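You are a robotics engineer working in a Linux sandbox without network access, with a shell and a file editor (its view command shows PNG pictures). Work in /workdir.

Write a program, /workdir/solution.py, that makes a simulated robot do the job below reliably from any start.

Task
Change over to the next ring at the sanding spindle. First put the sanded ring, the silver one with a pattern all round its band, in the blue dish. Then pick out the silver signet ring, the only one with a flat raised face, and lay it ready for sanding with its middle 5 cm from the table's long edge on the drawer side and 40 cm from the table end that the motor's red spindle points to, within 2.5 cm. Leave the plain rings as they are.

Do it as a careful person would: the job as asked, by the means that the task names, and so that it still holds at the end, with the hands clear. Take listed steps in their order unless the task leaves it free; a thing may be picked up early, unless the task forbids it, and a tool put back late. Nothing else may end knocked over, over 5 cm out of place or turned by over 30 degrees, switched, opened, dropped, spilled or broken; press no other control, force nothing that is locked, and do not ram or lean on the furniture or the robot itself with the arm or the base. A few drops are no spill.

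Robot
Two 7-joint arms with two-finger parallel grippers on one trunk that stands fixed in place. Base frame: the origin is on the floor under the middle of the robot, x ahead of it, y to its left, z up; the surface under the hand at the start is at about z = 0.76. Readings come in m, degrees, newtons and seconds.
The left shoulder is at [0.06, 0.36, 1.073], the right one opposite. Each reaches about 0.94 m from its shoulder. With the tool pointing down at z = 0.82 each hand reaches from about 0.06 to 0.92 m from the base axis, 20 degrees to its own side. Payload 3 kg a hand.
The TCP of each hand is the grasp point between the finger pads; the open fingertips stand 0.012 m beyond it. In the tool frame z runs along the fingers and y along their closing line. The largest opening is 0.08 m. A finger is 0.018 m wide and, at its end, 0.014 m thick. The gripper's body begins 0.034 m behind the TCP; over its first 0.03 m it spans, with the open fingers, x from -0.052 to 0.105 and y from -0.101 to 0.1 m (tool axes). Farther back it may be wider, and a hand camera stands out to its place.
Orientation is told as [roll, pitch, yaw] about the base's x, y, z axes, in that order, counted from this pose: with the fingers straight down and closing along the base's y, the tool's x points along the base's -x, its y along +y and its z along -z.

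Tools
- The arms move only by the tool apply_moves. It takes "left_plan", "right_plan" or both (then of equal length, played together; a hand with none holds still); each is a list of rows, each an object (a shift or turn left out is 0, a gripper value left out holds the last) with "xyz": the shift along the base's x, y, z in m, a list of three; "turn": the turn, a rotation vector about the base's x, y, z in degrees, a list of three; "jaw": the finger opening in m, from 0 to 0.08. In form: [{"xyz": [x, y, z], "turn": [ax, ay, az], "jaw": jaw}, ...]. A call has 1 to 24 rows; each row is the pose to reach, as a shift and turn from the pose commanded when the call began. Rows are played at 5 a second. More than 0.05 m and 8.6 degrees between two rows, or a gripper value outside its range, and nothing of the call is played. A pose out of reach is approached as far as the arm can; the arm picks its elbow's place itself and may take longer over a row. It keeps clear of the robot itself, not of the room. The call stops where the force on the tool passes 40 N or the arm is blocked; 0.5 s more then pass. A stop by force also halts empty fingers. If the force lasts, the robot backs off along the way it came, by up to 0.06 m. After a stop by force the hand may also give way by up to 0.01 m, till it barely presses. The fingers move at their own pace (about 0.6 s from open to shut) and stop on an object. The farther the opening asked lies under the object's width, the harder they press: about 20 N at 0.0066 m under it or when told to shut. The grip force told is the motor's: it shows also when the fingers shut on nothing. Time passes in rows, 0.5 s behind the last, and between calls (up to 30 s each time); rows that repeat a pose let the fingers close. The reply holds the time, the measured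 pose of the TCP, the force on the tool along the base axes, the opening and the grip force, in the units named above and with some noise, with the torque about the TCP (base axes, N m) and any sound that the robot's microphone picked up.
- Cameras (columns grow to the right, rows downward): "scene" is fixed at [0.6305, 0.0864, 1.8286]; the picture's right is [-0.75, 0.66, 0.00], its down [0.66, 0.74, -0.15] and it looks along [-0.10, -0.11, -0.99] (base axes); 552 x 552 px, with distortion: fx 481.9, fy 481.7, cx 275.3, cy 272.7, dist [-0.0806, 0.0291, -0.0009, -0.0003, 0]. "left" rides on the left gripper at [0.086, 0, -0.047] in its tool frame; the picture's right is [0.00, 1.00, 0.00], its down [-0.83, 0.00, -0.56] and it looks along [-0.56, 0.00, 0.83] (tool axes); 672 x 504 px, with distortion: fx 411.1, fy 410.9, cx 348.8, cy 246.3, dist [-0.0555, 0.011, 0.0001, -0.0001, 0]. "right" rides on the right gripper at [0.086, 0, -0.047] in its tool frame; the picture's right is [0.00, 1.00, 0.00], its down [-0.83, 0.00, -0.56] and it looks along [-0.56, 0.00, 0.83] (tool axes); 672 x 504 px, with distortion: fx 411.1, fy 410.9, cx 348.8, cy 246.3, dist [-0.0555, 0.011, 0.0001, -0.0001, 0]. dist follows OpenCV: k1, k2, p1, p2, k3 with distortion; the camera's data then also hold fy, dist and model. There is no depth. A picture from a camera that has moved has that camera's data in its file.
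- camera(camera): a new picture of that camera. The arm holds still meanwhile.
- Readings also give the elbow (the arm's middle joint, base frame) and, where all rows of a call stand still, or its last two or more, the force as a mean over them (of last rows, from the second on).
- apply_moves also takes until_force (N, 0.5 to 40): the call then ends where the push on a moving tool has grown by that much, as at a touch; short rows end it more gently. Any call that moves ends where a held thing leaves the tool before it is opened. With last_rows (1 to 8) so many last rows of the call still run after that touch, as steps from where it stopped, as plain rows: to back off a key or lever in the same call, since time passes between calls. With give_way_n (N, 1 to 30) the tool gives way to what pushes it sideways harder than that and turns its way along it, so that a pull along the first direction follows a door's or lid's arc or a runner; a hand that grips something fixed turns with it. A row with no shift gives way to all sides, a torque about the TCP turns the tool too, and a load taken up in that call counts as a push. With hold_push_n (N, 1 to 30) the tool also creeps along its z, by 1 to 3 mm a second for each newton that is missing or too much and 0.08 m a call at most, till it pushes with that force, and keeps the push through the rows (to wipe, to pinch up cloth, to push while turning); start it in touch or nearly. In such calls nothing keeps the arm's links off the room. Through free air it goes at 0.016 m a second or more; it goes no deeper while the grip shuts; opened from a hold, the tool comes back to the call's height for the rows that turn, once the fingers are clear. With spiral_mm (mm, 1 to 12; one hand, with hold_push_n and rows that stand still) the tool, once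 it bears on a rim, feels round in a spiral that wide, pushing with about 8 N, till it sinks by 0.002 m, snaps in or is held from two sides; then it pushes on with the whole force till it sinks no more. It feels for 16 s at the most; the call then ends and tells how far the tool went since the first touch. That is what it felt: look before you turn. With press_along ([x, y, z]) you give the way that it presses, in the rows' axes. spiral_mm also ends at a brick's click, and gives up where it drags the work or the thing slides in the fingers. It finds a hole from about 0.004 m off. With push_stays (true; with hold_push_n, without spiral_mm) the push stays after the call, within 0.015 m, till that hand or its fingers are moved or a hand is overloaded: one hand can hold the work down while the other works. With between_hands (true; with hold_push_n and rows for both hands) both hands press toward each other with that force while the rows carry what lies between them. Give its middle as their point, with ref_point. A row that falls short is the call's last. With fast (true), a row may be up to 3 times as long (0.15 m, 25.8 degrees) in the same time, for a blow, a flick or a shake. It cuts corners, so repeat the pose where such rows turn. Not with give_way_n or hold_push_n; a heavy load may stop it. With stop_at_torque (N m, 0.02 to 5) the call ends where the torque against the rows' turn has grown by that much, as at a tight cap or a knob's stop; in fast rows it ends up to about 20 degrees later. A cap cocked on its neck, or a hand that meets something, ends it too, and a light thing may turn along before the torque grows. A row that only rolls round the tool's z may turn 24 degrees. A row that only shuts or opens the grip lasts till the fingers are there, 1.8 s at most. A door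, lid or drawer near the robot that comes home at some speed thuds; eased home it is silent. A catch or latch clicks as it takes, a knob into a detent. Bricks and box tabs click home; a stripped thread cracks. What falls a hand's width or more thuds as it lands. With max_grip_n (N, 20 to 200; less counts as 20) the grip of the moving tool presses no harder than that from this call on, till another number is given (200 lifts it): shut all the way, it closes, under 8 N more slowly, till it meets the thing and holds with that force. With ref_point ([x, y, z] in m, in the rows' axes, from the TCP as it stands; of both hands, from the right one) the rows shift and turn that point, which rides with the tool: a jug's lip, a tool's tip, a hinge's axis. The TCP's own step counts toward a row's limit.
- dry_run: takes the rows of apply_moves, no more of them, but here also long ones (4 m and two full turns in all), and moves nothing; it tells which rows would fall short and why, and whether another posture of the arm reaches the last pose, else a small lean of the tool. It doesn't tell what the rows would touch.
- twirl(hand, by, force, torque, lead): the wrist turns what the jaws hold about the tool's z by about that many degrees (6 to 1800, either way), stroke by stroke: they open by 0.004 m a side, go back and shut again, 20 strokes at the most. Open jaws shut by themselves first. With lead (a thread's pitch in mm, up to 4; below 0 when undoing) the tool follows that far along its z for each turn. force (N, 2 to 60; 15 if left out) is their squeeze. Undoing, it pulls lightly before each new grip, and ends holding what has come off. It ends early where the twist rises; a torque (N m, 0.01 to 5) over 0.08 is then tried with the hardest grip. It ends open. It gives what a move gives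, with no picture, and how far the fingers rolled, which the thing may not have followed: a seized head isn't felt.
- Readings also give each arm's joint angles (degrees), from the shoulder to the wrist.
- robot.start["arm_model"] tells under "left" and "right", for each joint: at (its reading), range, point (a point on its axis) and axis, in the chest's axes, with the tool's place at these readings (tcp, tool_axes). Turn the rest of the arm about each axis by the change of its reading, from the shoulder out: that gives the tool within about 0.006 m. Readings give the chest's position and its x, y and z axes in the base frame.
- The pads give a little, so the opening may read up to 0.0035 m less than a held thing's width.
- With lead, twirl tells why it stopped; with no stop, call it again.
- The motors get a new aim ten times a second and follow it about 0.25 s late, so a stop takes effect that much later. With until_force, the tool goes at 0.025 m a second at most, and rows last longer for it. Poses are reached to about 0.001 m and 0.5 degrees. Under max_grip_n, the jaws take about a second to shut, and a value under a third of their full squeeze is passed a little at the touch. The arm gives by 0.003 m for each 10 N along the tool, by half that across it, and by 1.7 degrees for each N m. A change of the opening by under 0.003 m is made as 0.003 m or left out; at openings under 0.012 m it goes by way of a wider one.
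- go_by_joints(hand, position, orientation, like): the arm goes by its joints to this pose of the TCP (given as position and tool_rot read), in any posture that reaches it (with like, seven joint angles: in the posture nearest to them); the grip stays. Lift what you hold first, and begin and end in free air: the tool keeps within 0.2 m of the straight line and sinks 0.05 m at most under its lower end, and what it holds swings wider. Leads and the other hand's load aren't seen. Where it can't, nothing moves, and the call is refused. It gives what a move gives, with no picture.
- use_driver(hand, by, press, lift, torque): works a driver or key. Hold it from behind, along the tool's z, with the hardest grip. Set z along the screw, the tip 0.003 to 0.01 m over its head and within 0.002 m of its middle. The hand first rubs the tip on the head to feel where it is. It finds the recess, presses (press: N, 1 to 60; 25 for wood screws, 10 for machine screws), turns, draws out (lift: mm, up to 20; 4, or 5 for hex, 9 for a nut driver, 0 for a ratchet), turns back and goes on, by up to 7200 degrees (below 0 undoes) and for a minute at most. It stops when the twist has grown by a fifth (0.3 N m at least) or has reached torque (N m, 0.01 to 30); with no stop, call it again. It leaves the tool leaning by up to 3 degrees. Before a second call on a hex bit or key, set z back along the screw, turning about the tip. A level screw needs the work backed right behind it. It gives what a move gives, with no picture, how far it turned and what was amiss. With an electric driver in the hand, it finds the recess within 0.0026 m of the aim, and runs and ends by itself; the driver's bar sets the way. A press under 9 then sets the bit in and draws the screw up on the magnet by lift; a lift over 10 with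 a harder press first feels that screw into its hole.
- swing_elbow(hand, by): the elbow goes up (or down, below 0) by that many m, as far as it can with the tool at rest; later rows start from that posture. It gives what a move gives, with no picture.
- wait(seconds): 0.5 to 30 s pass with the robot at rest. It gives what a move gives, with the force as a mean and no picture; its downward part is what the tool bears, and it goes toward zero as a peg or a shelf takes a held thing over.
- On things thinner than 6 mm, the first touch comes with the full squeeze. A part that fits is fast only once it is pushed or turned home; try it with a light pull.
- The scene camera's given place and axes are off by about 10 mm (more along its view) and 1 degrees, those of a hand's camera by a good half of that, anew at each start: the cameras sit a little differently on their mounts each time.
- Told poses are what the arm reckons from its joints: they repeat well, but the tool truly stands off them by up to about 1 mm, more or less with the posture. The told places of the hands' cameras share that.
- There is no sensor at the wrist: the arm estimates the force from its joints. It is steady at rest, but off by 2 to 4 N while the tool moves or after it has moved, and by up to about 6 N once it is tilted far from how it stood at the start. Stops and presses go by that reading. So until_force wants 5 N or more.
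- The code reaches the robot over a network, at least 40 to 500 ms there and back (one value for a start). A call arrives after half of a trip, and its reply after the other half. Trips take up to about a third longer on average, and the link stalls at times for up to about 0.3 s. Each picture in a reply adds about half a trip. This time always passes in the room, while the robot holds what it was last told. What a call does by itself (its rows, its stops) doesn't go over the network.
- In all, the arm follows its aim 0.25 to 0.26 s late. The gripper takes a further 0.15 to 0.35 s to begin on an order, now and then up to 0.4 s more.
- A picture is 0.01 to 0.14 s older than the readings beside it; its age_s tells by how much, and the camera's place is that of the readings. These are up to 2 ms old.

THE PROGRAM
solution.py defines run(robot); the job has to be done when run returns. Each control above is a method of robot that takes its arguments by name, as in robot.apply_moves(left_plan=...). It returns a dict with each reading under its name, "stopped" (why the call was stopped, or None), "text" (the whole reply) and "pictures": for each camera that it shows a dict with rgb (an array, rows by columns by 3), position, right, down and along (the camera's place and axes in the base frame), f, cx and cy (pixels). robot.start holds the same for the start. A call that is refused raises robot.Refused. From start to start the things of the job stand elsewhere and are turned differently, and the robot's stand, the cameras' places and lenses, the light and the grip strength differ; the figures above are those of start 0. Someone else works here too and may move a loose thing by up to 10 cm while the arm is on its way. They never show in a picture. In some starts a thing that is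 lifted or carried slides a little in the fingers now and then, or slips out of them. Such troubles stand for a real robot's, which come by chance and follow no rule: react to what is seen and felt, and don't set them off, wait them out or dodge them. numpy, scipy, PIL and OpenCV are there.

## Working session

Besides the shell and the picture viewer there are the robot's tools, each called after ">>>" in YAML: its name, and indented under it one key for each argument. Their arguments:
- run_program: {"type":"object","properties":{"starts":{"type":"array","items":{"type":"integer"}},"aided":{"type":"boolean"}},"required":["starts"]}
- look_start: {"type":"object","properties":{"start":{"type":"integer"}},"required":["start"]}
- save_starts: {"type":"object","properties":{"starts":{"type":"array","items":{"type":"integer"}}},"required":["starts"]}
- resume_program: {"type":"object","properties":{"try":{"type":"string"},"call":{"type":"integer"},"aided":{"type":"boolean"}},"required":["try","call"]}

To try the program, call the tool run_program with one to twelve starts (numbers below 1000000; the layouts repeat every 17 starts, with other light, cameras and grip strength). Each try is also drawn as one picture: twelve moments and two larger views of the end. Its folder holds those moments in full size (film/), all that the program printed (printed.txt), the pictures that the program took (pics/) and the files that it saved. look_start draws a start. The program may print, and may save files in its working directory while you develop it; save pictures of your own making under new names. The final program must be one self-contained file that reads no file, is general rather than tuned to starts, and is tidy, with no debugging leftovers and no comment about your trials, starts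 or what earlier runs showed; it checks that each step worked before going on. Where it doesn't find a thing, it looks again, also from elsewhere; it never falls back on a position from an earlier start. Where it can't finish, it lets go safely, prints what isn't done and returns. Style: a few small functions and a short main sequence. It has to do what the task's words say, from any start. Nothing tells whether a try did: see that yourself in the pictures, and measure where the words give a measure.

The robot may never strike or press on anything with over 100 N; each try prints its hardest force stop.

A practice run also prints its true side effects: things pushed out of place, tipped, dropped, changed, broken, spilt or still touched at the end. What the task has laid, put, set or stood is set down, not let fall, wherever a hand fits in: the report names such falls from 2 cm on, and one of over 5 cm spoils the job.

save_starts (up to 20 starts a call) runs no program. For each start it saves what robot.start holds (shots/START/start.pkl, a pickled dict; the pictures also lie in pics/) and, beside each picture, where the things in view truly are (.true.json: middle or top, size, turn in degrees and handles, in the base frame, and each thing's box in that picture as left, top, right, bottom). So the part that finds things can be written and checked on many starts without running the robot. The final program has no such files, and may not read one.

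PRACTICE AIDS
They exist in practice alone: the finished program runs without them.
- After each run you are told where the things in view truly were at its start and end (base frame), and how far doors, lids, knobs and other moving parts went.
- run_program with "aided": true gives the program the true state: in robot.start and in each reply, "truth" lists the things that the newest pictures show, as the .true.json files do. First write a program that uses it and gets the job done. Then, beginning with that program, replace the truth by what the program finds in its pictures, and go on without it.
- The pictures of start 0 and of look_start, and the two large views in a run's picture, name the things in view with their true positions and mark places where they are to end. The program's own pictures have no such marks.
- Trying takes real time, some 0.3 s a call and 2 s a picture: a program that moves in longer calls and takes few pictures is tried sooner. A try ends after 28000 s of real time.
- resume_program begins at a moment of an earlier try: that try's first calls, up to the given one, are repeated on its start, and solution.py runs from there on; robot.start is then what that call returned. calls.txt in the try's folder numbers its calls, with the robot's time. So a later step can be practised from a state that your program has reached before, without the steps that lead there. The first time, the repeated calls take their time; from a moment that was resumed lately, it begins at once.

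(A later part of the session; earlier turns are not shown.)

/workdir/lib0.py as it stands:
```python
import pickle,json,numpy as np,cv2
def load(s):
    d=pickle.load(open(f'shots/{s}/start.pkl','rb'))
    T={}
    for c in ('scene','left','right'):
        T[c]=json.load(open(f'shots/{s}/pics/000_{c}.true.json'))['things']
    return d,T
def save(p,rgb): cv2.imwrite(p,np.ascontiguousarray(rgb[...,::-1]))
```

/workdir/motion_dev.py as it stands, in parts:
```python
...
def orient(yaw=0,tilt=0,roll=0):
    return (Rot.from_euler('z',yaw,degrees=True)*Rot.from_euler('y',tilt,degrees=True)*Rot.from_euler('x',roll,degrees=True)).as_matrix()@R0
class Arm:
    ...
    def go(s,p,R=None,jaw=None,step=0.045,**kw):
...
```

View /workdir/viz/a.png

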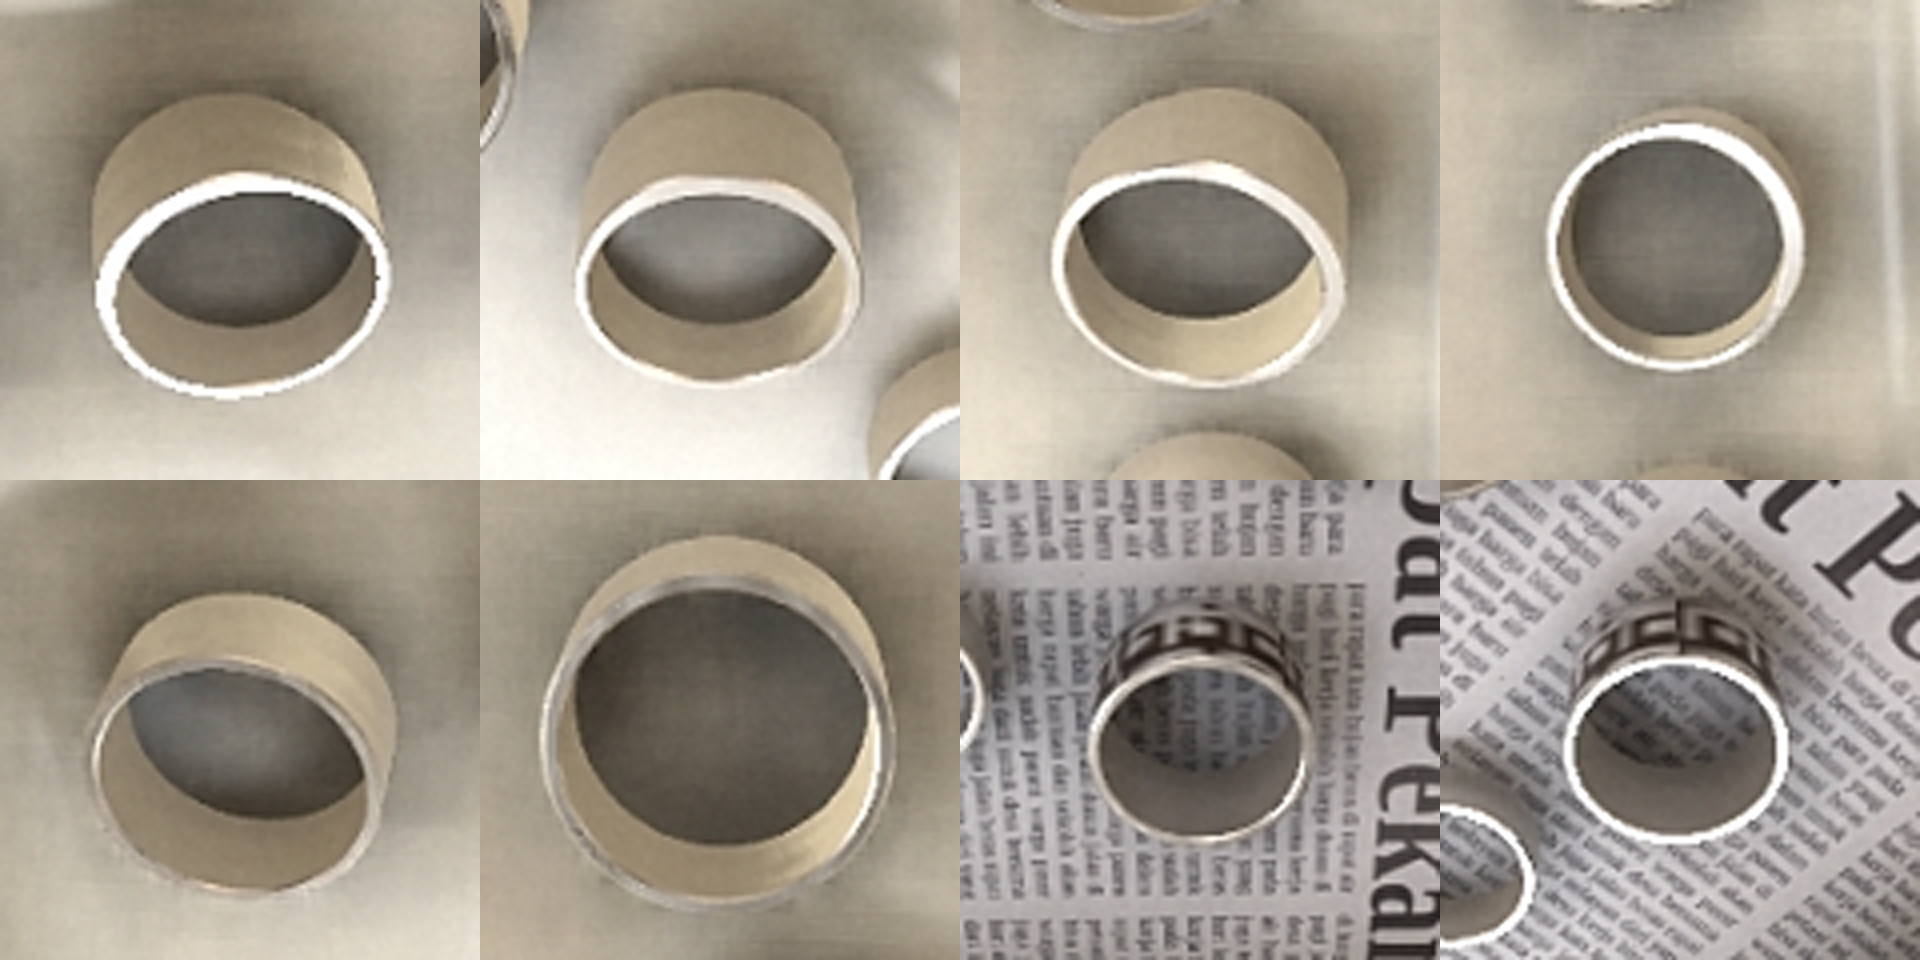

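View /workdir/viz/b.png

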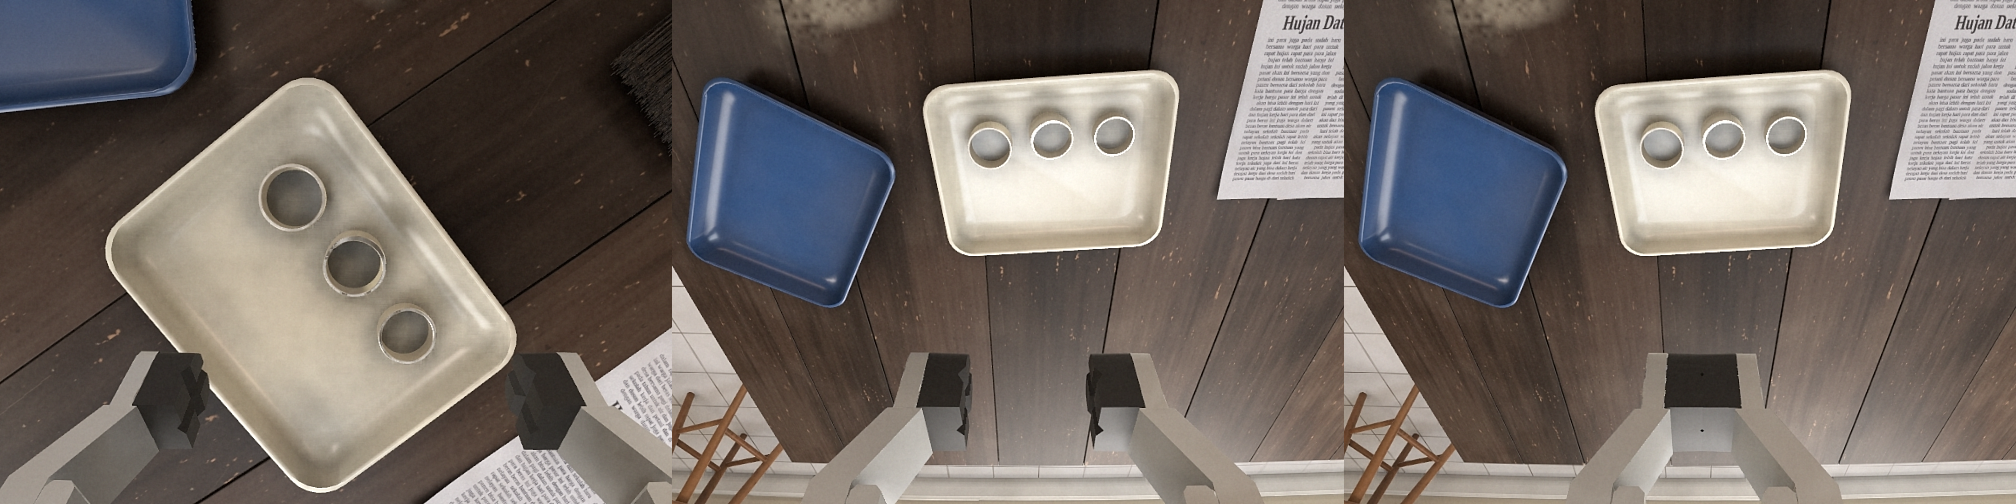

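```bash
cd /workdir; cat motion_dev.py > solution.py; cat >> solution.py <<'E'
def run(robot):
    L=Arm(robot,'left');A=Arm(robot,'right')
    shots=[]
    def shot(tag):
        r=robot.camera(camera='left'); shots.append((tag,r['pictures']['left'],A.p,A.R))
    A.go([0.55,-0.15,1.0],orient(0),jaw=0.03)
    R=orient(-90,-55.8)
    L.go([0.55,0.3,1.1])
    L.go(np.array([0.55,0.13,1.03])-R@np.array([0.086,0,-0.047]),R)
    for yaw in (0,90,135,-90):
        A.go([0.55,-0.15,1.0],orient(yaw)); shot(str(yaw))
    A.go([0.55,-0.15,1.0],orient(90))
    A.go([0.55,-0.03,1.02],orient(90)); shot('near90')
    pickle.dump(shots,open('shots.pkl','wb'))
E
```

```text
(no output)
```

>>> run_program:
  starts: [0]

```text
start 0: the program ran to its end; ended at 25 s after 14 calls; force stops 0; side effects: none; picture: runs/004_start0/film.png
truly, at the start (base frame, m): large patterned polished silver ring middle [0.502, 0.209, 0.767], turned 131.0 degrees; dish for sanded rings middle [0.819, -0.163, 0.769], turned -35.0 degrees; mid-size cast silver signet ring middle [0.747, -0.001, 0.769], turned -140.0 degrees; newspaper before the tray top [0.44, 0.2, 0.762], turned -90.0 degrees; sanding spindle middle [0.511, 0.368, 0.845], turned to 0.0 degrees (shut 0.0, open 360.0); kitchen scale middle [0.54, -0.16, 0.769], turned -94.0 degrees; kitchen scale tare button middle [0.45, -0.209, 0.779], slid to -0.0 (shut 0.0, open 0.002); dust tray middle [0.579, 0.329, 0.783], turned -87.0 degrees; brown wire scrap middle [0.495, 0.307, 0.765], turned -90.0 degrees; wire scrap middle [0.5, 0.348, 0.765], turned -90.0 degrees; small narrow plain cast silver ring middle [0.452, 0.292, 0.764], turned -90.0 degrees; upper newspaper sheet middle [0.59, 0.268, 0.761],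 its own corners [[0.393, 0.435, 0.761], [0.402, 0.091, 0.765], [0.787, 0.1, 0.764], [0.778, 0.445, 0.766]], 100% lying open; lower newspaper sheet middle [0.592, 0.29, 0.76], its own corners [[0.395, 0.441, 0.76], [0.42, 0.112, 0.76], [0.788, 0.139, 0.761], [0.764, 0.468, 0.761]], 100% lying open; wire scrap middle [0.555, 0.378, 0.765], turned -90.0 degrees; small narrow plain cast silver ring middle [0.553, 0.196, 0.765], turned -90.0 degrees; wire scrap middle [0.498, 0.385, 0.765], turned -90.0 degrees
truly, at the end (base frame, m): dish for sanded rings middle [0.819, -0.163, 0.769], turned -35.0 degrees; mid-size cast silver signet ring middle [0.747, -0.001, 0.769], turned -140.0 degrees; kitchen scale middle [0.54, -0.16, 0.769], turned -94.0 degrees; kitchen scale tare button middle [0.45, -0.209, 0.779], slid to -0.0 (shut 0.0, open 0.002); paint brush middle [0.515, 0.005, 0.768], turned 6.0 degrees; large wide plain cast silver ring middle [0.752, -0.033, 0.769], turned -73.0 degrees; casting dish middle [0.765, 0.0, 0.769], turned -86.0 degrees; small narrow plain cast silver ring middle [0.746, 0.032, 0.768], turned 153.0 degrees; red polishing mop middle [0.685, 0.194, 0.769], turned -90.0 degrees; upper newspaper sheet middle [0.59, 0.268, 0.761], its own corners [[0.393, 0.435, 0.761], [0.402, 0.091, 0.765], [0.787, 0.1, 0.764], [0.778, 0.445, 0.766]], 100% lying open; sanding spindle middle [0.511, 0.368, 0.845], turned to 0.0 degrees (shut 0.0, open 360.0); lower newspaper sheet middle [0.592, 0.29, 0.76], its own corners [[0.395, 0.441, 0.76], [0.42, 0.112, 0.76], [0.788, 0.139, 0.761], [0.764, 0.468, 0.761]], 100% lying open; dust tray middle [0.579, 0.329, 0.783], turned -87.0 degrees
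truly, parts that move: sanding spindle turns from 0 (shut) to 360 (open) degrees: 0 at the start, 0 to 0 on the way, 0 at the end; kitchen scale tare button slides from 0 (shut) to 2 (open) mm: -0 at the start, -0 to -0 on the way, -0 at the end
go [ 0.55 -0.15  1.  ] [ 0.55   -0.1497  0.9997] [0.0, 0.0, -0.1] None [] [16.3, 2.3, 6.9, 126.9, -0.4, 50.8, 23.6] 0.8
go [0.55 0.3  1.1 ] [0.5502 0.3006 1.1001] [0.0, 0.1, 0.0] None [] [3.5, -10.5, 3.2, 126.0, 0.7, 64.5, 6.4] 1.1
go [0.55   0.0428 1.0747] [0.5494 0.0419 1.075 ] [0.4, -55.9, -90.3] None [] [27.7, 0.7, -5.4, 126.6, 71.6, 53.8, -114.5] 1.7
go [ 0.55 -0.15  1.  ] [ 0.55   -0.1498  0.9997] [0.0, 0.0, -0.1] None [] [16.3, 2.3, 6.9, 126.9, -0.4, 50.8, 23.6] 0.9
go [ 0.55 -0.15  1.  ] [ 0.55   -0.1498  1.0003] [0.2, 0.1, 90.1] None [] [14.3, 2.4, 8.9, 126.6, -0.5, 51.2, -66.5] 1.3
go [ 0.55 -0.15  1.  ] [ 0.5499 -0.1507  1.0004] [-0.1, -0.1, 135.1] None [] [13.3, 2.3, 9.9, 126.9, -0.3, 50.8, -111.8] 1.0
go [ 0.55 -0.15  1.  ] [ 0.55   -0.1502  1.0001] [-0.3, 0.1, -90.0] None [] [-55.5, 69.3, 99.1, 120.9, -67.4, 86.9, -203.6] 2.8
go [ 0.55 -0.15  1.  ] [ 0.5499 -0.1506  0.9997] [-0.1, 0.2, -80.1] None [] [-49.3, 94.1, 108.9, 119.9, -83.8, 108.3, -208.9] 0.7
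go [ 0.55 -0.03  1.02] [ 0.5491 -0.1486  1.0008] [-0.1, 0.1, -79.6] None [] [-47.2, 98.7, 111.4, 119.7, -86.9, 112.8, -208.8] 0.5
```

```bash
cd /workdir; python3 - <<'E'
from lib0 import *
S=pickle.load(open('runs/004_start0/shots.pkl','rb'))
def proj(p,X):
    d=np.array(X)-p['position']; c=np.stack([d@p['right'],d@p['down'],d@p['along']],-1)
    x=c[...,:2]/c[...,2:]; r2=(x**2).sum(-1,keepdims=True); k=p['dist']
    return x*(1+k[0]*r2+k[1]*r2**2)*p['f']+[p['cx'],p['cy']]
ims=[]
for tag,p,P,R in S[:2]:
    im=cv2.resize(p['rgb'],None,fx=3,fy=3,interpolation=cv2.INTER_CUBIC)
    for a in np.arange(-0.12,0.121,0.02):
        for b in np.arange(-0.02,0.161,0.02):
            u=proj(p,P+[a,0,b])*3+1
            cv2.circle(im,tuple(int(v) for v in u),3,(255,0,0) if abs(a)>1e-6 and abs(b)>1e-6 else (0,255,0),-1)
    ims.append(im[350:1300,450:1650][::-1,::-1])
save('viz/a.png',cv2.resize(np.hstack(ims),None,fx=.83,fy=.83,interpolation=cv2.INTER_AREA))
E
```

```text
(no output)
```

View /workdir/viz/a.png

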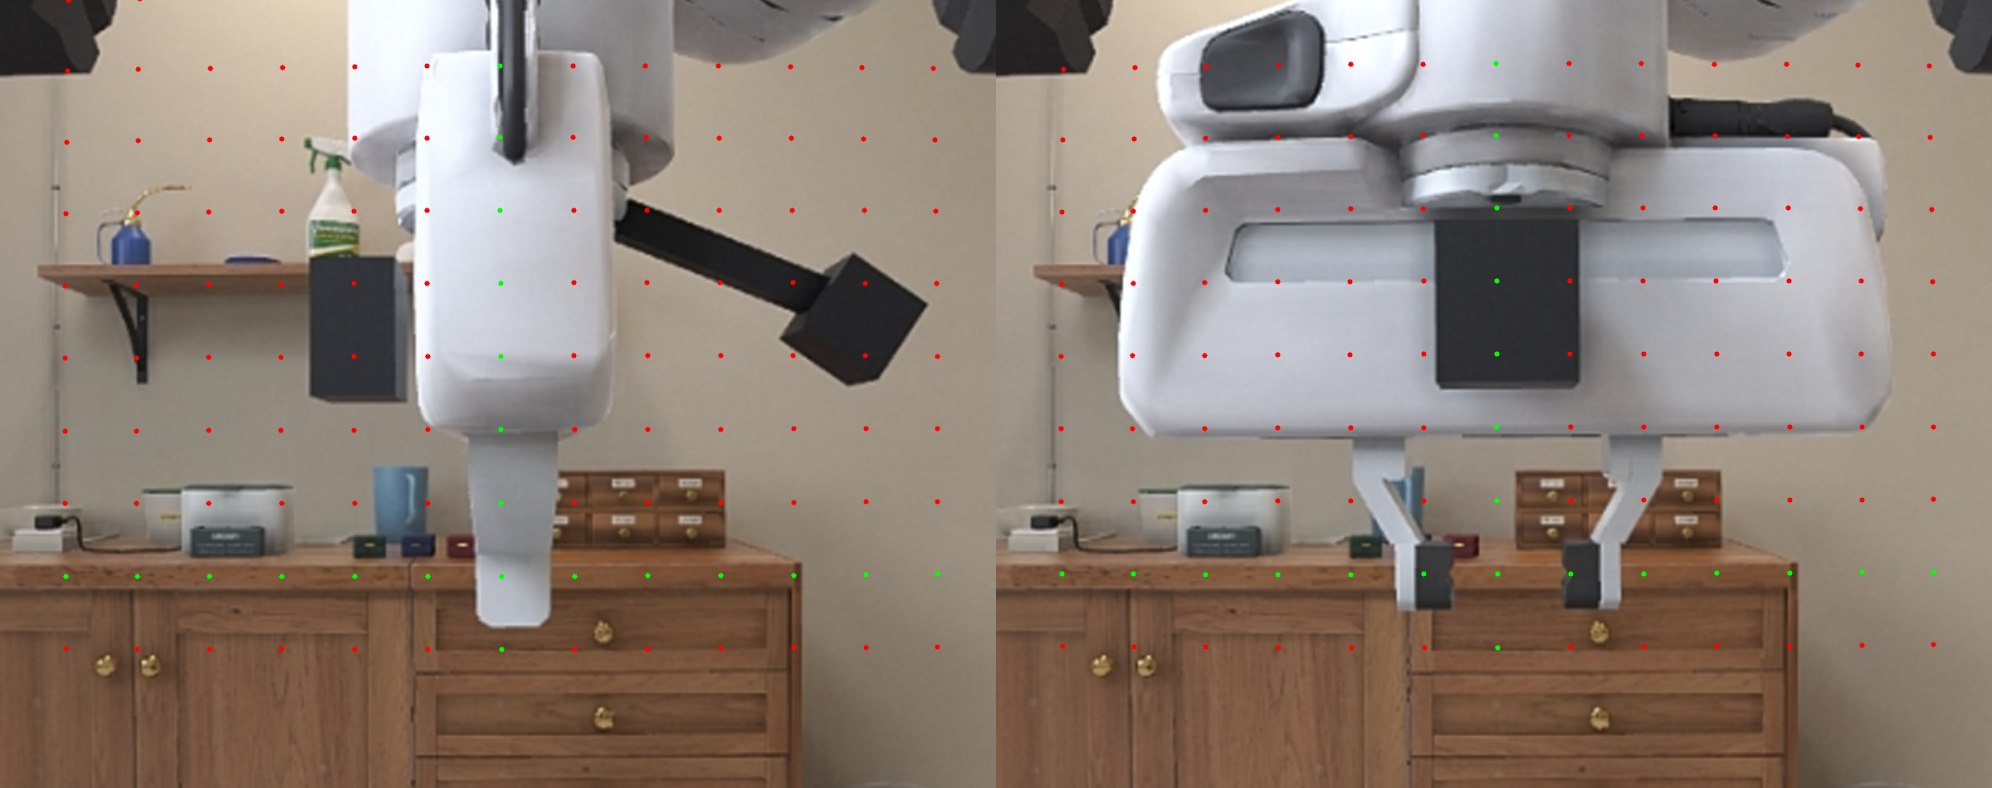

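```bash
cd /workdir; cat > motion_dev.py <<'E'
import numpy as np, pickle, time
from scipy.spatial.transform import Rotation as Rot
R0=np.diag([-1.,1.,-1.])
def orient(yaw=0,tilt=0):
    return Rot.from_euler('yz',[tilt,yaw],degrees=True).as_matrix()@R0
class Arm:
    def __init__(s,robot,hand):
        s.robot=robot;s.hand=hand;s.r=robot.start;s.ang=np.array([0.,0.])
    @property
    def p(s): return np.array(s.r[s.hand+'_position'],float)
    @property
    def R(s): return Rot.from_euler('xyz',s.r[s.hand+'_tool_rot'],degrees=True).as_matrix()@R0
    def go(s,p,ang=None,jaw=None,step=0.045,**kw):
        ang=s.ang if ang is None else np.array(ang,float)
        d=np.array(p)-s.p
        n=int(max(1,np.ceil(np.linalg.norm(d)/step),np.ceil(np.linalg.norm(ang-s.ang)/7.5)))
        rows=[dict(xyz=list(d*k/n),turn=list(Rot.from_matrix(orient(*(s.ang+(ang-s.ang)*k/n))@s.R.T).as_rotvec(degrees=True)),**({} if jaw is None else {'jaw':jaw})) for k in range(1,n+1)]
        rows.append(rows[-1])
        s.r=s.robot.apply_moves(**{s.hand+'_plan':rows},**kw); s.ang=ang
        if np.linalg.norm(s.p-p)>0.002 or s.r['stopped']: print('SHORT',np.round(p,4),ang,s.p,s.r[s.hand+'_tool_rot'],s.r['stopped'],s.r[s.hand+'_joint angles'])
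        return s.r
E
cat motion_dev.py > solution.py; cat >> solution.py <<'E'
def run(robot):
    T={t['name']:t for t in robot.start['truth']}
    L=Arm(robot,'left');A=Arm(robot,'right')
    L.go([0.40,0.58,1.15])
    shots=[]
    def shot(tag):
        r=robot.camera(camera='right'); shots.append((tag,r['pictures']['right'],dict(truth=r['truth'],p=A.p,R=A.R)))
    ring=np.array(T['large patterned polished silver ring']['centre']); sig=np.array(T['mid-size cast silver signet ring']['centre'])
    o=np.array(T['newspaper before the tray']['top'])
    def look(tag,target,dist,yaw,tilt):
        R=orient(yaw,tilt)
        along=R@np.array([-0.562,0,0.827]); c=np.array(target)-dist*along
        A.go(c-R@np.array([0.086,0,-0.047]),(yaw,tilt)); shot(tag)
    look('o0',[0.72,-0.15,0.76],0.36,0,0)
    look('o1',[0.47,-0.20,0.76],0.42,0,25)
    look('o2',[0.50,0.08,0.76],0.38,0,25)
    c=o+[0.1,-0.01,0]
    look('s0',c,0.23,0,0)
    look('s1',c,0.23,65,15)
    look('s2',c,0.23,130,0)
    look('r0',ring,0.19,90,0)
    look('r1',ring,0.19,40,0)
    look('g0',sig,0.14,0,0)
    look('g1',sig,0.14,60,0)
    look('g2',sig,0.14,120,0)
    look('g3',sig,0.14,90,25)
    pickle.dump(shots,open('shots.pkl','wb'))
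E
```

```text
(no output)
```

>>> run_program:
  starts: [0,1,2,3,4,5,6,8,9,10,12,15]
  aided: true

```text
start 0: the program ran to its end; ended at 37 s after 25 calls; force stops 0; side effects: none; picture: runs/005_start0/film.png
truly, at the start (base frame, m): large patterned polished silver ring middle [0.502, 0.209, 0.767], turned 131.0 degrees; dish for sanded rings middle [0.819, -0.163, 0.769], turned -35.0 degrees; mid-size cast silver signet ring middle [0.747, -0.001, 0.769], turned -140.0 degrees; newspaper before the tray top [0.44, 0.2, 0.762], turned -90.0 degrees; sanding spindle middle [0.511, 0.368, 0.845], turned to 0.0 degrees (shut 0.0, open 360.0); kitchen scale middle [0.54, -0.16, 0.769], turned -94.0 degrees; kitchen scale tare button middle [0.45, -0.209, 0.779], slid to -0.0 (shut 0.0, open 0.002); dust tray middle [0.579, 0.329, 0.783], turned -87.0 degrees; brown wire scrap middle [0.495, 0.307, 0.765], turned -90.0 degrees; wire scrap middle [0.5, 0.348, 0.765], turned -90.0 degrees; small narrow plain cast silver ring middle [0.452, 0.292, 0.764], turned -90.0 degrees; upper newspaper sheet middle [0.59, 0.268, 0.761], its own corners [[0.393, 0.435, 0.761], [0.402, 0.091, 0.765], [0.787, 0.1, 0.764], [0.778, 0.445, 0.766]], 100% lying open; lower newspaper sheet middle [0.592, 0.29, 0.76], its own corners [[0.395, 0.441, 0.76], [0.42, 0.112, 0.76], [0.788, 0.139, 0.761], [0.764, 0.468, 0.761]], 100% lying open; wire scrap middle [0.555, 0.378, 0.765], turned -90.0 degrees; small narrow plain cast silver ring middle [0.553, 0.196, 0.765], turned -90.0 degrees; wire scrap middle [0.498, 0.385, 0.765], turned -90.0 degrees
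truly, at the end (base frame, m): large patterned polished silver ring middle [0.502, 0.209, 0.767], turned 131.0 degrees; dish for sanded rings middle [0.819, -0.163, 0.769], turned -35.0 degrees; mid-size cast silver signet ring middle [0.747, -0.001, 0.769], turned -140.0 degrees; newspaper before the tray top [0.44, 0.2, 0.762], turned -90.0 degrees; small narrow plain cast silver ring middle [0.746, 0.032, 0.768], turned 153.0 degrees; casting dish middle [0.765, 0.0, 0.769], turned -86.0 degrees; large wide plain cast silver ring middle [0.752, -0.033, 0.769], turned -73.0 degrees; red polishing mop middle [0.685, 0.194, 0.769], turned -90.0 degrees; paint brush middle [0.515, 0.005, 0.768], turned 6.0 degrees; brown wire scrap middle [0.593, 0.209, 0.762], turned -90.0 degrees; mid-size wide plain cast silver ring middle [0.532, 0.137, 0.765], turned -90.0 degrees; small narrow plain cast silver ring middle [0.553, 0.196, 0.765], turned -90.0 degrees; mid-size wide plain polished silver ring middle [0.506, 0.146, 0.766], turned 147.0 degrees; mid-size wide plain polished silver ring middle [0.505, 0.159, 0.772], turned -166.0 degrees; kitchen scale middle [0.54, -0.16, 0.769], turned -94.0 degrees; upper newspaper sheet middle [0.59, 0.268, 0.761], its own corners [[0.393, 0.435, 0.761], [0.402, 0.091, 0.765], [0.787, 0.1, 0.764], [0.778, 0.445, 0.766]], 100% lying open
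truly, parts that move: sanding spindle turns from 0 (shut) to 360 (open) degrees: 0 at the start, 0 to 0 on the way, 0 at the end; kitchen scale tare button slides from 0 (shut) to 2 (open) mm: -0 at the start, -0 to -0 on the way, -0 at the end; pliers handle turns from 0 (shut) to 35 (open) degrees: 0 at the start, 0 to 0 on the way, 0 at the end
SHORT [0.747  0.0347 0.8282] [90. 25.] [0.7435 0.0243 0.8322] [0.0, 16.3, 99.9] None [29.7, 76.8, 10.9, 29.2, -25.8, 82.0, -61.6]

start 1: the program ran to its end; ended at 37 s after 25 calls; force stops 0; side effects: none; picture: runs/005_start1/film.png
truly, at the start (base frame, m): large patterned polished silver ring middle [0.406, 0.153, 0.767], turned 5.0 degrees; dish for sanded rings middle [0.68, -0.268, 0.769], turned -174.0 degrees; mid-size cast silver signet ring middle [0.647, -0.051, 0.769], turned -140.0 degrees; newspaper before the tray top [0.34, 0.15, 0.762], turned -90.0 degrees; sanding spindle middle [0.411, 0.318, 0.845], turned to 0.0 degrees (shut 0.0, open 360.0); dust tray middle [0.479, 0.279, 0.783], turned -87.0 degrees; upper newspaper sheet middle [0.49, 0.218, 0.761], its own corners [[0.293, 0.385, 0.761], [0.302, 0.041, 0.765], [0.687, 0.05, 0.764], [0.678, 0.395, 0.766]], 100% lying open; lower newspaper sheet middle [0.492, 0.24, 0.76], its own corners [[0.295, 0.391, 0.76], [0.32, 0.062, 0.76], [0.688, 0.089, 0.761], [0.664, 0.418, 0.761]], 100% lying open; brown wire scrap middle [0.493, 0.159, 0.762], turned -90.0 degrees; small narrow plain cast silver ring middle [0.453, 0.146, 0.765], turned -90.0 degrees; wire scrap middle [0.455, 0.328, 0.765], turned -90.0 degrees; red polishing mop middle [0.585, 0.144, 0.769], turned -90.0 degrees; mid-size wide plain polished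 silver ring middle [0.405, 0.109, 0.772], turned -167.0 degrees; small narrow plain cast silver ring middle [0.352, 0.242, 0.764], turned -90.0 degrees; mid-size wide plain cast silver ring middle [0.432, 0.087, 0.765], turned -90.0 degrees; mid-size wide plain polished silver ring middle [0.406, 0.097, 0.766], turned 147.0 degrees
truly, at the end (base frame, m): large patterned polished silver ring middle [0.406, 0.153, 0.767], turned 5.0 degrees; dish for sanded rings middle [0.68, -0.268, 0.769], turned -174.0 degrees; mid-size cast silver signet ring middle [0.647, -0.051, 0.769], turned -140.0 degrees; newspaper before the tray top [0.34, 0.15, 0.762], turned -90.0 degrees; small narrow plain cast silver ring middle [0.646, -0.018, 0.768], turned 153.0 degrees; casting dish middle [0.665, -0.05, 0.769], turned -86.0 degrees; large wide plain cast silver ring middle [0.652, -0.083, 0.769], turned -73.0 degrees; red polishing mop middle [0.585, 0.144, 0.769], turned -90.0 degrees; paint brush middle [0.415, -0.045, 0.768], turned 6.0 degrees; brown wire scrap middle [0.493, 0.159, 0.762], turned -90.0 degrees; mid-size wide plain cast silver ring middle [0.432, 0.087, 0.765], turned -90.0 degrees; small narrow plain cast silver ring middle [0.453, 0.146, 0.765], turned -90.0 degrees; mid-size wide plain polished silver ring middle [0.406, 0.097, 0.766], turned 147.0 degrees; mid-size wide plain polished silver ring middle [0.405, 0.109, 0.772], turned -167.0 degrees; upper newspaper sheet middle [0.49, 0.218, 0.761], its own corners [[0.293, 0.385, 0.761], [0.302, 0.041, 0.765], [0.687, 0.05, 0.764], [0.678, 0.395, 0.766]], 100% lying open; kitchen scale middle [0.44, -0.21, 0.769], turned -94.0 degrees
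truly, parts that move: sanding spindle turns from 0 (shut) to 360 (open) degrees: 0 at the start, 0 to 0 on the way, 0 at the end; kitchen scale tare button slides from 0 (shut) to 2 (open) mm: -0 at the start, -0 to -0 on the way, -0 at the end

start 2: the program ran to its end; ended at 32 s after 25 calls; force stops 0; side effects: none; picture: runs/005_start2/film.png
truly, at the start (base frame, m): large patterned polished silver ring middle [0.47, 0.1, 0.767], turned -90.0 degrees; dish for sanded rings middle [0.75, -0.256, 0.769], turned -77.0 degrees; mid-size cast silver signet ring middle [0.697, -0.101, 0.769], turned -140.0 degrees; newspaper before the tray top [0.39, 0.1, 0.762], turned -90.0 degrees; kitchen scale middle [0.49, -0.26, 0.769], turned -94.0 degrees; sanding spindle middle [0.461, 0.268, 0.845], turned to 0.0 degrees (shut 0.0, open 360.0); kitchen scale tare button middle [0.4, -0.309, 0.779], slid to -0.0 (shut 0.0, open 0.002); dust tray middle [0.529, 0.229, 0.783], turned -87.0 degrees; paint brush middle [0.465, -0.095, 0.768], turned 6.0 degrees; lower newspaper sheet middle [0.542, 0.19, 0.76], its own corners [[0.345, 0.341, 0.76], [0.369, 0.012, 0.76], [0.738, 0.039, 0.761], [0.714, 0.368, 0.761]], 100% lying open; upper newspaper sheet middle [0.54, 0.168, 0.761], its own corners [[0.343, 0.335, 0.761], [0.352, -0.009, 0.765], [0.737, 0.0, 0.764], [0.728, 0.345, 0.766]], 100% lying open; red polishing mop middle [0.635, 0.094, 0.769], turned -90.0 degrees; brown wire scrap middle [0.543, 0.109, 0.762], turned -90.0 degrees; small narrow plain cast silver ring middle [0.503, 0.096, 0.765], turned -90.0 degrees; large wide plain cast silver ring middle [0.702, -0.133, 0.769], turned -73.0 degrees; small narrow plain cast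 silver ring middle [0.402, 0.192, 0.764], turned -90.0 degrees
truly, at the end (base frame, m): large patterned polished silver ring middle [0.47, 0.1, 0.767], turned -90.0 degrees; dish for sanded rings middle [0.75, -0.256, 0.769], turned -77.0 degrees; mid-size cast silver signet ring middle [0.697, -0.101, 0.769], turned -140.0 degrees; newspaper before the tray top [0.39, 0.1, 0.762], turned -90.0 degrees; small narrow plain cast silver ring middle [0.696, -0.068, 0.768], turned 153.0 degrees; casting dish middle [0.715, -0.1, 0.769], turned -86.0 degrees; large wide plain cast silver ring middle [0.702, -0.133, 0.769], turned -73.0 degrees; red polishing mop middle [0.635, 0.094, 0.769], turned -90.0 degrees; paint brush middle [0.465, -0.095, 0.768], turned 6.0 degrees; brown wire scrap middle [0.543, 0.109, 0.762], turned -90.0 degrees; mid-size wide plain cast silver ring middle [0.482, 0.037, 0.765], turned -90.0 degrees; small narrow plain cast silver ring middle [0.503, 0.096, 0.765], turned -90.0 degrees; mid-size wide plain polished silver ring middle [0.456, 0.043, 0.766], turned 148.0 degrees; mid-size wide plain polished silver ring middle [0.455, 0.057, 0.772], turned -168.0 degrees; upper newspaper sheet middle [0.54, 0.168, 0.761], its own corners [[0.343, 0.335, 0.761], [0.352, -0.009, 0.765], [0.737, 0.0, 0.764], [0.728, 0.345, 0.766]], 100% lying open; kitchen scale middle [0.49, -0.26, 0.769], turned -94.0 degrees
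truly, parts that move: sanding spindle turns from 0 (shut) to 360 (open) degrees: 0 at the start, 0 to 0 on the way, 0 at the end; kitchen scale tare button slides from 0 (shut) to 2 (open) mm: -0 at the start, -0 to -0 on the way, -0 at the end

start 3: the program ran to its end; ended at 32 s after 25 calls; force stops 0; side effects: none; picture: runs/005_start3/film.png
truly, at the start (base frame, m): large patterned polished silver ring middle [0.449, 0.163, 0.767], turned -71.0 degrees; dish for sanded rings middle [0.744, -0.238, 0.769], turned -5.0 degrees; mid-size cast silver signet ring middle [0.697, -0.051, 0.769], turned -140.0 degrees; newspaper before the tray top [0.39, 0.15, 0.762], turned -90.0 degrees; sanding spindle middle [0.461, 0.318, 0.845], turned to 0.0 degrees (shut 0.0, open 360.0); kitchen scale middle [0.49, -0.21, 0.769], turned -94.0 degrees; brown wire scrap middle [0.543, 0.159, 0.762], turned -90.0 degrees; small narrow plain cast silver ring middle [0.503, 0.146, 0.765], turned -90.0 degrees; kitchen scale tare button middle [0.4, -0.259, 0.779], slid to -0.0 (shut 0.0, open 0.002); upper newspaper sheet middle [0.54, 0.218, 0.761], its own corners [[0.343, 0.385, 0.761], [0.352, 0.041, 0.765], [0.737, 0.05, 0.764], [0.728, 0.395, 0.766]], 100% lying open; dust tray middle [0.529, 0.279, 0.783], turned -87.0 degrees; red polishing mop middle [0.635, 0.144, 0.769], turned -90.0 degrees; lower newspaper sheet middle [0.542, 0.24, 0.76], its own corners [[0.345, 0.391, 0.76], [0.37, 0.062, 0.76], [0.738, 0.089, 0.761], [0.714, 0.418, 0.761]], 100% lying open; mid-size wide plain polished silver ring middle [0.455, 0.109, 0.772], turned -167.0 degrees; mid-size wide plain cast silver ring middle [0.482, 0.087, 0.765], turned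 -90.0 degrees; mid-size wide plain polished silver ring middle [0.456, 0.097, 0.766], turned 147.0 degrees
truly, at the end (base frame, m): large patterned polished silver ring middle [0.449, 0.163, 0.767], turned -71.0 degrees; dish for sanded rings middle [0.744, -0.238, 0.769], turned -5.0 degrees; mid-size cast silver signet ring middle [0.697, -0.051, 0.769], turned -140.0 degrees; newspaper before the tray top [0.39, 0.15, 0.762], turned -90.0 degrees; small narrow plain cast silver ring middle [0.696, -0.018, 0.768], turned 153.0 degrees; casting dish middle [0.715, -0.05, 0.769], turned -86.0 degrees; large wide plain cast silver ring middle [0.702, -0.083, 0.769], turned -73.0 degrees; red polishing mop middle [0.635, 0.144, 0.769], turned -90.0 degrees; paint brush middle [0.465, -0.045, 0.768], turned 6.0 degrees; brown wire scrap middle [0.543, 0.159, 0.762], turned -90.0 degrees; mid-size wide plain cast silver ring middle [0.482, 0.087, 0.765], turned -90.0 degrees; small narrow plain cast silver ring middle [0.503, 0.146, 0.765], turned -90.0 degrees; mid-size wide plain polished silver ring middle [0.456, 0.097, 0.766], turned 147.0 degrees; mid-size wide plain polished silver ring middle [0.455, 0.109, 0.772], turned -167.0 degrees; upper newspaper sheet middle [0.54, 0.218, 0.761], its own corners [[0.343, 0.385, 0.761], [0.352, 0.041, 0.765], [0.737, 0.05, 0.764], [0.728, 0.395, 0.766]], 100% lying open; kitchen scale middle [0.49, -0.21, 0.769], turned -94.0 degrees
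truly, parts that move: sanding spindle turns from 0 (shut) to 360 (open) degrees: 0 at the start, 0 to 0 on the way, 0 at the end; kitchen scale tare button slides from 0 (shut) to 2 (open) mm: -0 at the start, -0 to -0 on the way, -0 at the end

start 4: the program ran to its end; ended at 35 s after 25 calls; force stops 0; side effects: none; picture: runs/005_start4/film.png
truly, at the start (base frame, m): large patterned polished silver ring middle [0.47, 0.1, 0.767], turned -90.0 degrees; dish for sanded rings middle [0.737, -0.253, 0.769], turned 151.0 degrees; mid-size cast silver signet ring middle [0.697, -0.101, 0.769], turned -140.0 degrees; newspaper before the tray top [0.39, 0.1, 0.762], turned -90.0 degrees; sanding spindle middle [0.461, 0.268, 0.845], turned to 0.0 degrees (shut 0.0, open 360.0); kitchen scale tare button middle [0.4, -0.309, 0.779], slid to -0.0 (shut 0.0, open 0.002); kitchen scale middle [0.49, -0.26, 0.769], turned -94.0 degrees; dust tray middle [0.529, 0.229, 0.783], turned -87.0 degrees; upper newspaper sheet middle [0.54, 0.168, 0.761], its own corners [[0.343, 0.335, 0.761], [0.352, -0.009, 0.765], [0.737, 0.0, 0.764], [0.728, 0.345, 0.766]], 100% lying open; lower newspaper sheet middle [0.542, 0.19, 0.76], its own corners [[0.345, 0.341, 0.76], [0.369, 0.012, 0.76], [0.738, 0.039, 0.761], [0.714, 0.368, 0.761]], 100% lying open; brown wire scrap middle [0.543, 0.109, 0.762], turned -90.0 degrees; small narrow plain cast silver ring middle [0.503, 0.096, 0.765], turned -90.0 degrees; red polishing mop middle [0.635, 0.094, 0.769], turned -90.0 degrees; wire scrap middle [0.505, 0.278, 0.765], turned -90.0 degrees; mid-size wide plain polished silver ring middle [0.455, 0.057, 0.772], turned -168.0 degrees; mid-size wide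 plain cast silver ring middle [0.482, 0.037, 0.765], turned -90.0 degrees
truly, at the end (base frame, m): large patterned polished silver ring middle [0.47, 0.1, 0.767], turned -90.0 degrees; dish for sanded rings middle [0.737, -0.253, 0.769], turned 151.0 degrees; mid-size cast silver signet ring middle [0.697, -0.101, 0.769], turned -140.0 degrees; newspaper before the tray top [0.39, 0.1, 0.762], turned -90.0 degrees; small narrow plain cast silver ring middle [0.696, -0.068, 0.768], turned 153.0 degrees; casting dish middle [0.715, -0.1, 0.769], turned -86.0 degrees; large wide plain cast silver ring middle [0.702, -0.133, 0.769], turned -73.0 degrees; red polishing mop middle [0.635, 0.094, 0.769], turned -90.0 degrees; paint brush middle [0.465, -0.095, 0.768], turned 6.0 degrees; brown wire scrap middle [0.543, 0.109, 0.762], turned -90.0 degrees; mid-size wide plain cast silver ring middle [0.482, 0.037, 0.765], turned -90.0 degrees; small narrow plain cast silver ring middle [0.503, 0.096, 0.765], turned -90.0 degrees; mid-size wide plain polished silver ring middle [0.456, 0.043, 0.766], turned 148.0 degrees; mid-size wide plain polished silver ring middle [0.455, 0.057, 0.772], turned -168.0 degrees; upper newspaper sheet middle [0.54, 0.168, 0.761], its own corners [[0.343, 0.335, 0.761], [0.352, -0.009, 0.765], [0.737, 0.0, 0.764], [0.728, 0.345, 0.766]], 100% lying open; kitchen scale middle [0.49, -0.26, 0.769], turned -94.0 degrees
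truly, parts that move: sanding spindle turns from 0 (shut) to 360 (open) degrees: 0 at the start, 0 to 0 on the way, 0 at the end; kitchen scale tare button slides from 0 (shut) to 2 (open) mm: -0 at the start, -0 to -0 on the way, -0 at the end

start 5: the program ran to its end; ended at 34 s after 25 calls; force stops 0; side effects: none; picture: runs/005_start5/film.png
truly, at the start (base frame, m): large patterned polished silver ring middle [0.524, 0.134, 0.767], turned 5.0 degrees; dish for sanded rings middle [0.716, -0.237, 0.769], turned 178.0 degrees; mid-size cast silver signet ring middle [0.647, -0.051, 0.769], turned -140.0 degrees; newspaper before the tray top [0.34, 0.15, 0.762], turned -90.0 degrees; kitchen scale middle [0.44, -0.21, 0.769], turned -94.0 degrees; large wide plain cast silver ring middle [0.652, -0.083, 0.769], turned -73.0 degrees; red polishing mop middle [0.585, 0.144, 0.769], turned -90.0 degrees; sanding spindle middle [0.411, 0.318, 0.845], turned to 0.0 degrees (shut 0.0, open 360.0); casting dish middle [0.665, -0.05, 0.769], turned -86.0 degrees; upper newspaper sheet middle [0.49, 0.218, 0.761], its own corners [[0.293, 0.385, 0.761], [0.302, 0.041, 0.765], [0.687, 0.05, 0.764], [0.678, 0.395, 0.766]], 100% lying open; dust tray middle [0.479, 0.279, 0.783], turned -87.0 degrees; lower newspaper sheet middle [0.492, 0.24, 0.76], its own corners [[0.295, 0.391, 0.76], [0.32, 0.062, 0.76], [0.688, 0.089, 0.761], [0.664, 0.418, 0.761]], 100% lying open; kitchen scale tare button middle [0.35, -0.259, 0.779], slid to -0.0 (shut 0.0, open 0.002); small narrow plain cast silver ring middle [0.646, -0.018, 0.768], turned 153.0 degrees; small narrow plain cast silver ring middle [0.453, 0.146, 0.765], turned -90.0 degrees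; mid-size wide plain cast silver ring middle [0.432, 0.087, 0.765], turned -90.0 degrees
truly, at the end (base frame, m): large patterned polished silver ring middle [0.524, 0.134, 0.767], turned 5.0 degrees; dish for sanded rings middle [0.716, -0.237, 0.769], turned 178.0 degrees; mid-size cast silver signet ring middle [0.647, -0.051, 0.769], turned -140.0 degrees; newspaper before the tray top [0.34, 0.15, 0.762], turned -90.0 degrees; small narrow plain cast silver ring middle [0.646, -0.018, 0.768], turned 153.0 degrees; casting dish middle [0.665, -0.05, 0.769], turned -86.0 degrees; large wide plain cast silver ring middle [0.652, -0.083, 0.769], turned -73.0 degrees; red polishing mop middle [0.585, 0.144, 0.769], turned -90.0 degrees; paint brush middle [0.415, -0.045, 0.768], turned 6.0 degrees; small narrow plain cast silver ring middle [0.453, 0.146, 0.765], turned -90.0 degrees; mid-size wide plain polished silver ring middle [0.406, 0.097, 0.766], turned 147.0 degrees; mid-size wide plain polished silver ring middle [0.405, 0.109, 0.772], turned -167.0 degrees; upper newspaper sheet middle [0.49, 0.218, 0.761], its own corners [[0.293, 0.385, 0.761], [0.302, 0.041, 0.765], [0.687, 0.05, 0.764], [0.678, 0.395, 0.766]], 100% lying open; kitchen scale middle [0.44, -0.21, 0.769], turned -94.0 degrees; lower newspaper sheet middle [0.492, 0.24, 0.76], its own corners [[0.295, 0.391, 0.76], [0.32, 0.062, 0.76], [0.688, 0.089, 0.761], [0.664, 0.418, 0.761]], 100% lying open; dust tray middle [0.479, 0.279, 0.783], turned -87.0 degrees
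truly, parts that move: sanding spindle turns from 0 (shut) to 360 (open) degrees: 0 at the start, 0 to 0 on the way, 0 at the end; kitchen scale tare button slides from 0 (shut) to 2 (open) mm: -0 at the start, -0 to -0 on the way, -0 at the end

start 6: the program ran to its end; ended at 35 s after 25 calls; force stops 0; side effects: none; picture: runs/005_start6/film.png
truly, at the start (base frame, m): large patterned polished silver ring middle [0.476, 0.113, 0.767], turned 16.0 degrees; dish for sanded rings middle [0.69, -0.294, 0.769], turned 79.0 degrees; mid-size cast silver signet ring middle [0.697, -0.101, 0.769], turned -140.0 degrees; newspaper before the tray top [0.39, 0.1, 0.762], turned -90.0 degrees; sanding spindle middle [0.461, 0.268, 0.845], turned to 0.0 degrees (shut 0.0, open 360.0); red polishing mop middle [0.635, 0.094, 0.769], turned -90.0 degrees; kitchen scale middle [0.49, -0.26, 0.769], turned -94.0 degrees; dust tray middle [0.529, 0.229, 0.783], turned -87.0 degrees; upper newspaper sheet middle [0.54, 0.168, 0.761], its own corners [[0.343, 0.335, 0.761], [0.352, -0.009, 0.765], [0.737, 0.0, 0.764], [0.728, 0.345, 0.766]], 100% lying open; lower newspaper sheet middle [0.542, 0.19, 0.76], its own corners [[0.345, 0.341, 0.76], [0.369, 0.012, 0.76], [0.738, 0.039, 0.761], [0.714, 0.368, 0.761]], 100% lying open; brown wire scrap middle [0.543, 0.109, 0.762], turned -90.0 degrees; small narrow plain cast silver ring middle [0.503, 0.096, 0.765], turned -90.0 degrees; wire scrap middle [0.505, 0.278, 0.765], turned -90.0 degrees; mid-size wide plain polished silver ring middle [0.455, 0.059, 0.772], turned -167.0 degrees; mid-size wide plain cast silver ring middle [0.482, 0.037, 0.765], turned -90.0 degrees; mid-size wide plain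 polished silver ring middle [0.456, 0.047, 0.766], turned 147.0 degrees
truly, at the end (base frame, m): dish for sanded rings middle [0.69, -0.294, 0.769], turned 79.0 degrees; mid-size cast silver signet ring middle [0.697, -0.101, 0.769], turned -140.0 degrees; newspaper before the tray top [0.39, 0.1, 0.762], turned -90.0 degrees; small narrow plain cast silver ring middle [0.696, -0.068, 0.768], turned 153.0 degrees; casting dish middle [0.715, -0.1, 0.769], turned -86.0 degrees; large wide plain cast silver ring middle [0.702, -0.133, 0.769], turned -73.0 degrees; red polishing mop middle [0.635, 0.094, 0.769], turned -90.0 degrees; paint brush middle [0.465, -0.095, 0.768], turned 6.0 degrees; brown wire scrap middle [0.543, 0.109, 0.762], turned -90.0 degrees; small narrow plain cast silver ring middle [0.503, 0.096, 0.765], turned -90.0 degrees; upper newspaper sheet middle [0.54, 0.168, 0.761], its own corners [[0.343, 0.335, 0.761], [0.352, -0.009, 0.765], [0.737, 0.0, 0.764], [0.728, 0.345, 0.766]], 100% lying open; kitchen scale middle [0.49, -0.26, 0.769], turned -94.0 degrees; lower newspaper sheet middle [0.542, 0.19, 0.76], its own corners [[0.345, 0.341, 0.76], [0.369, 0.012, 0.76], [0.738, 0.039, 0.761], [0.714, 0.368, 0.761]], 100% lying open; dust tray middle [0.529, 0.229, 0.783], turned -87.0 degrees; sanding drum middle [0.418, 0.629, 0.77], turned -90.0 degrees; kitchen scale tare button middle [0.4, -0.309, 0.779], slid to -0.0 (shut 0.0, open 0.002)
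truly, parts that move: sanding spindle turns from 0 (shut) to 360 (open) degrees: 0 at the start, 0 to 0 on the way, 0 at the end; kitchen scale tare button slides from 0 (shut) to 2 (open) mm: -0 at the start, -0 to -0 on the way, -0 at the end

start 8: the program ran to its end; ended at 30 s after 25 calls; force stops 0; side effects: none; picture: runs/005_start8/film.png
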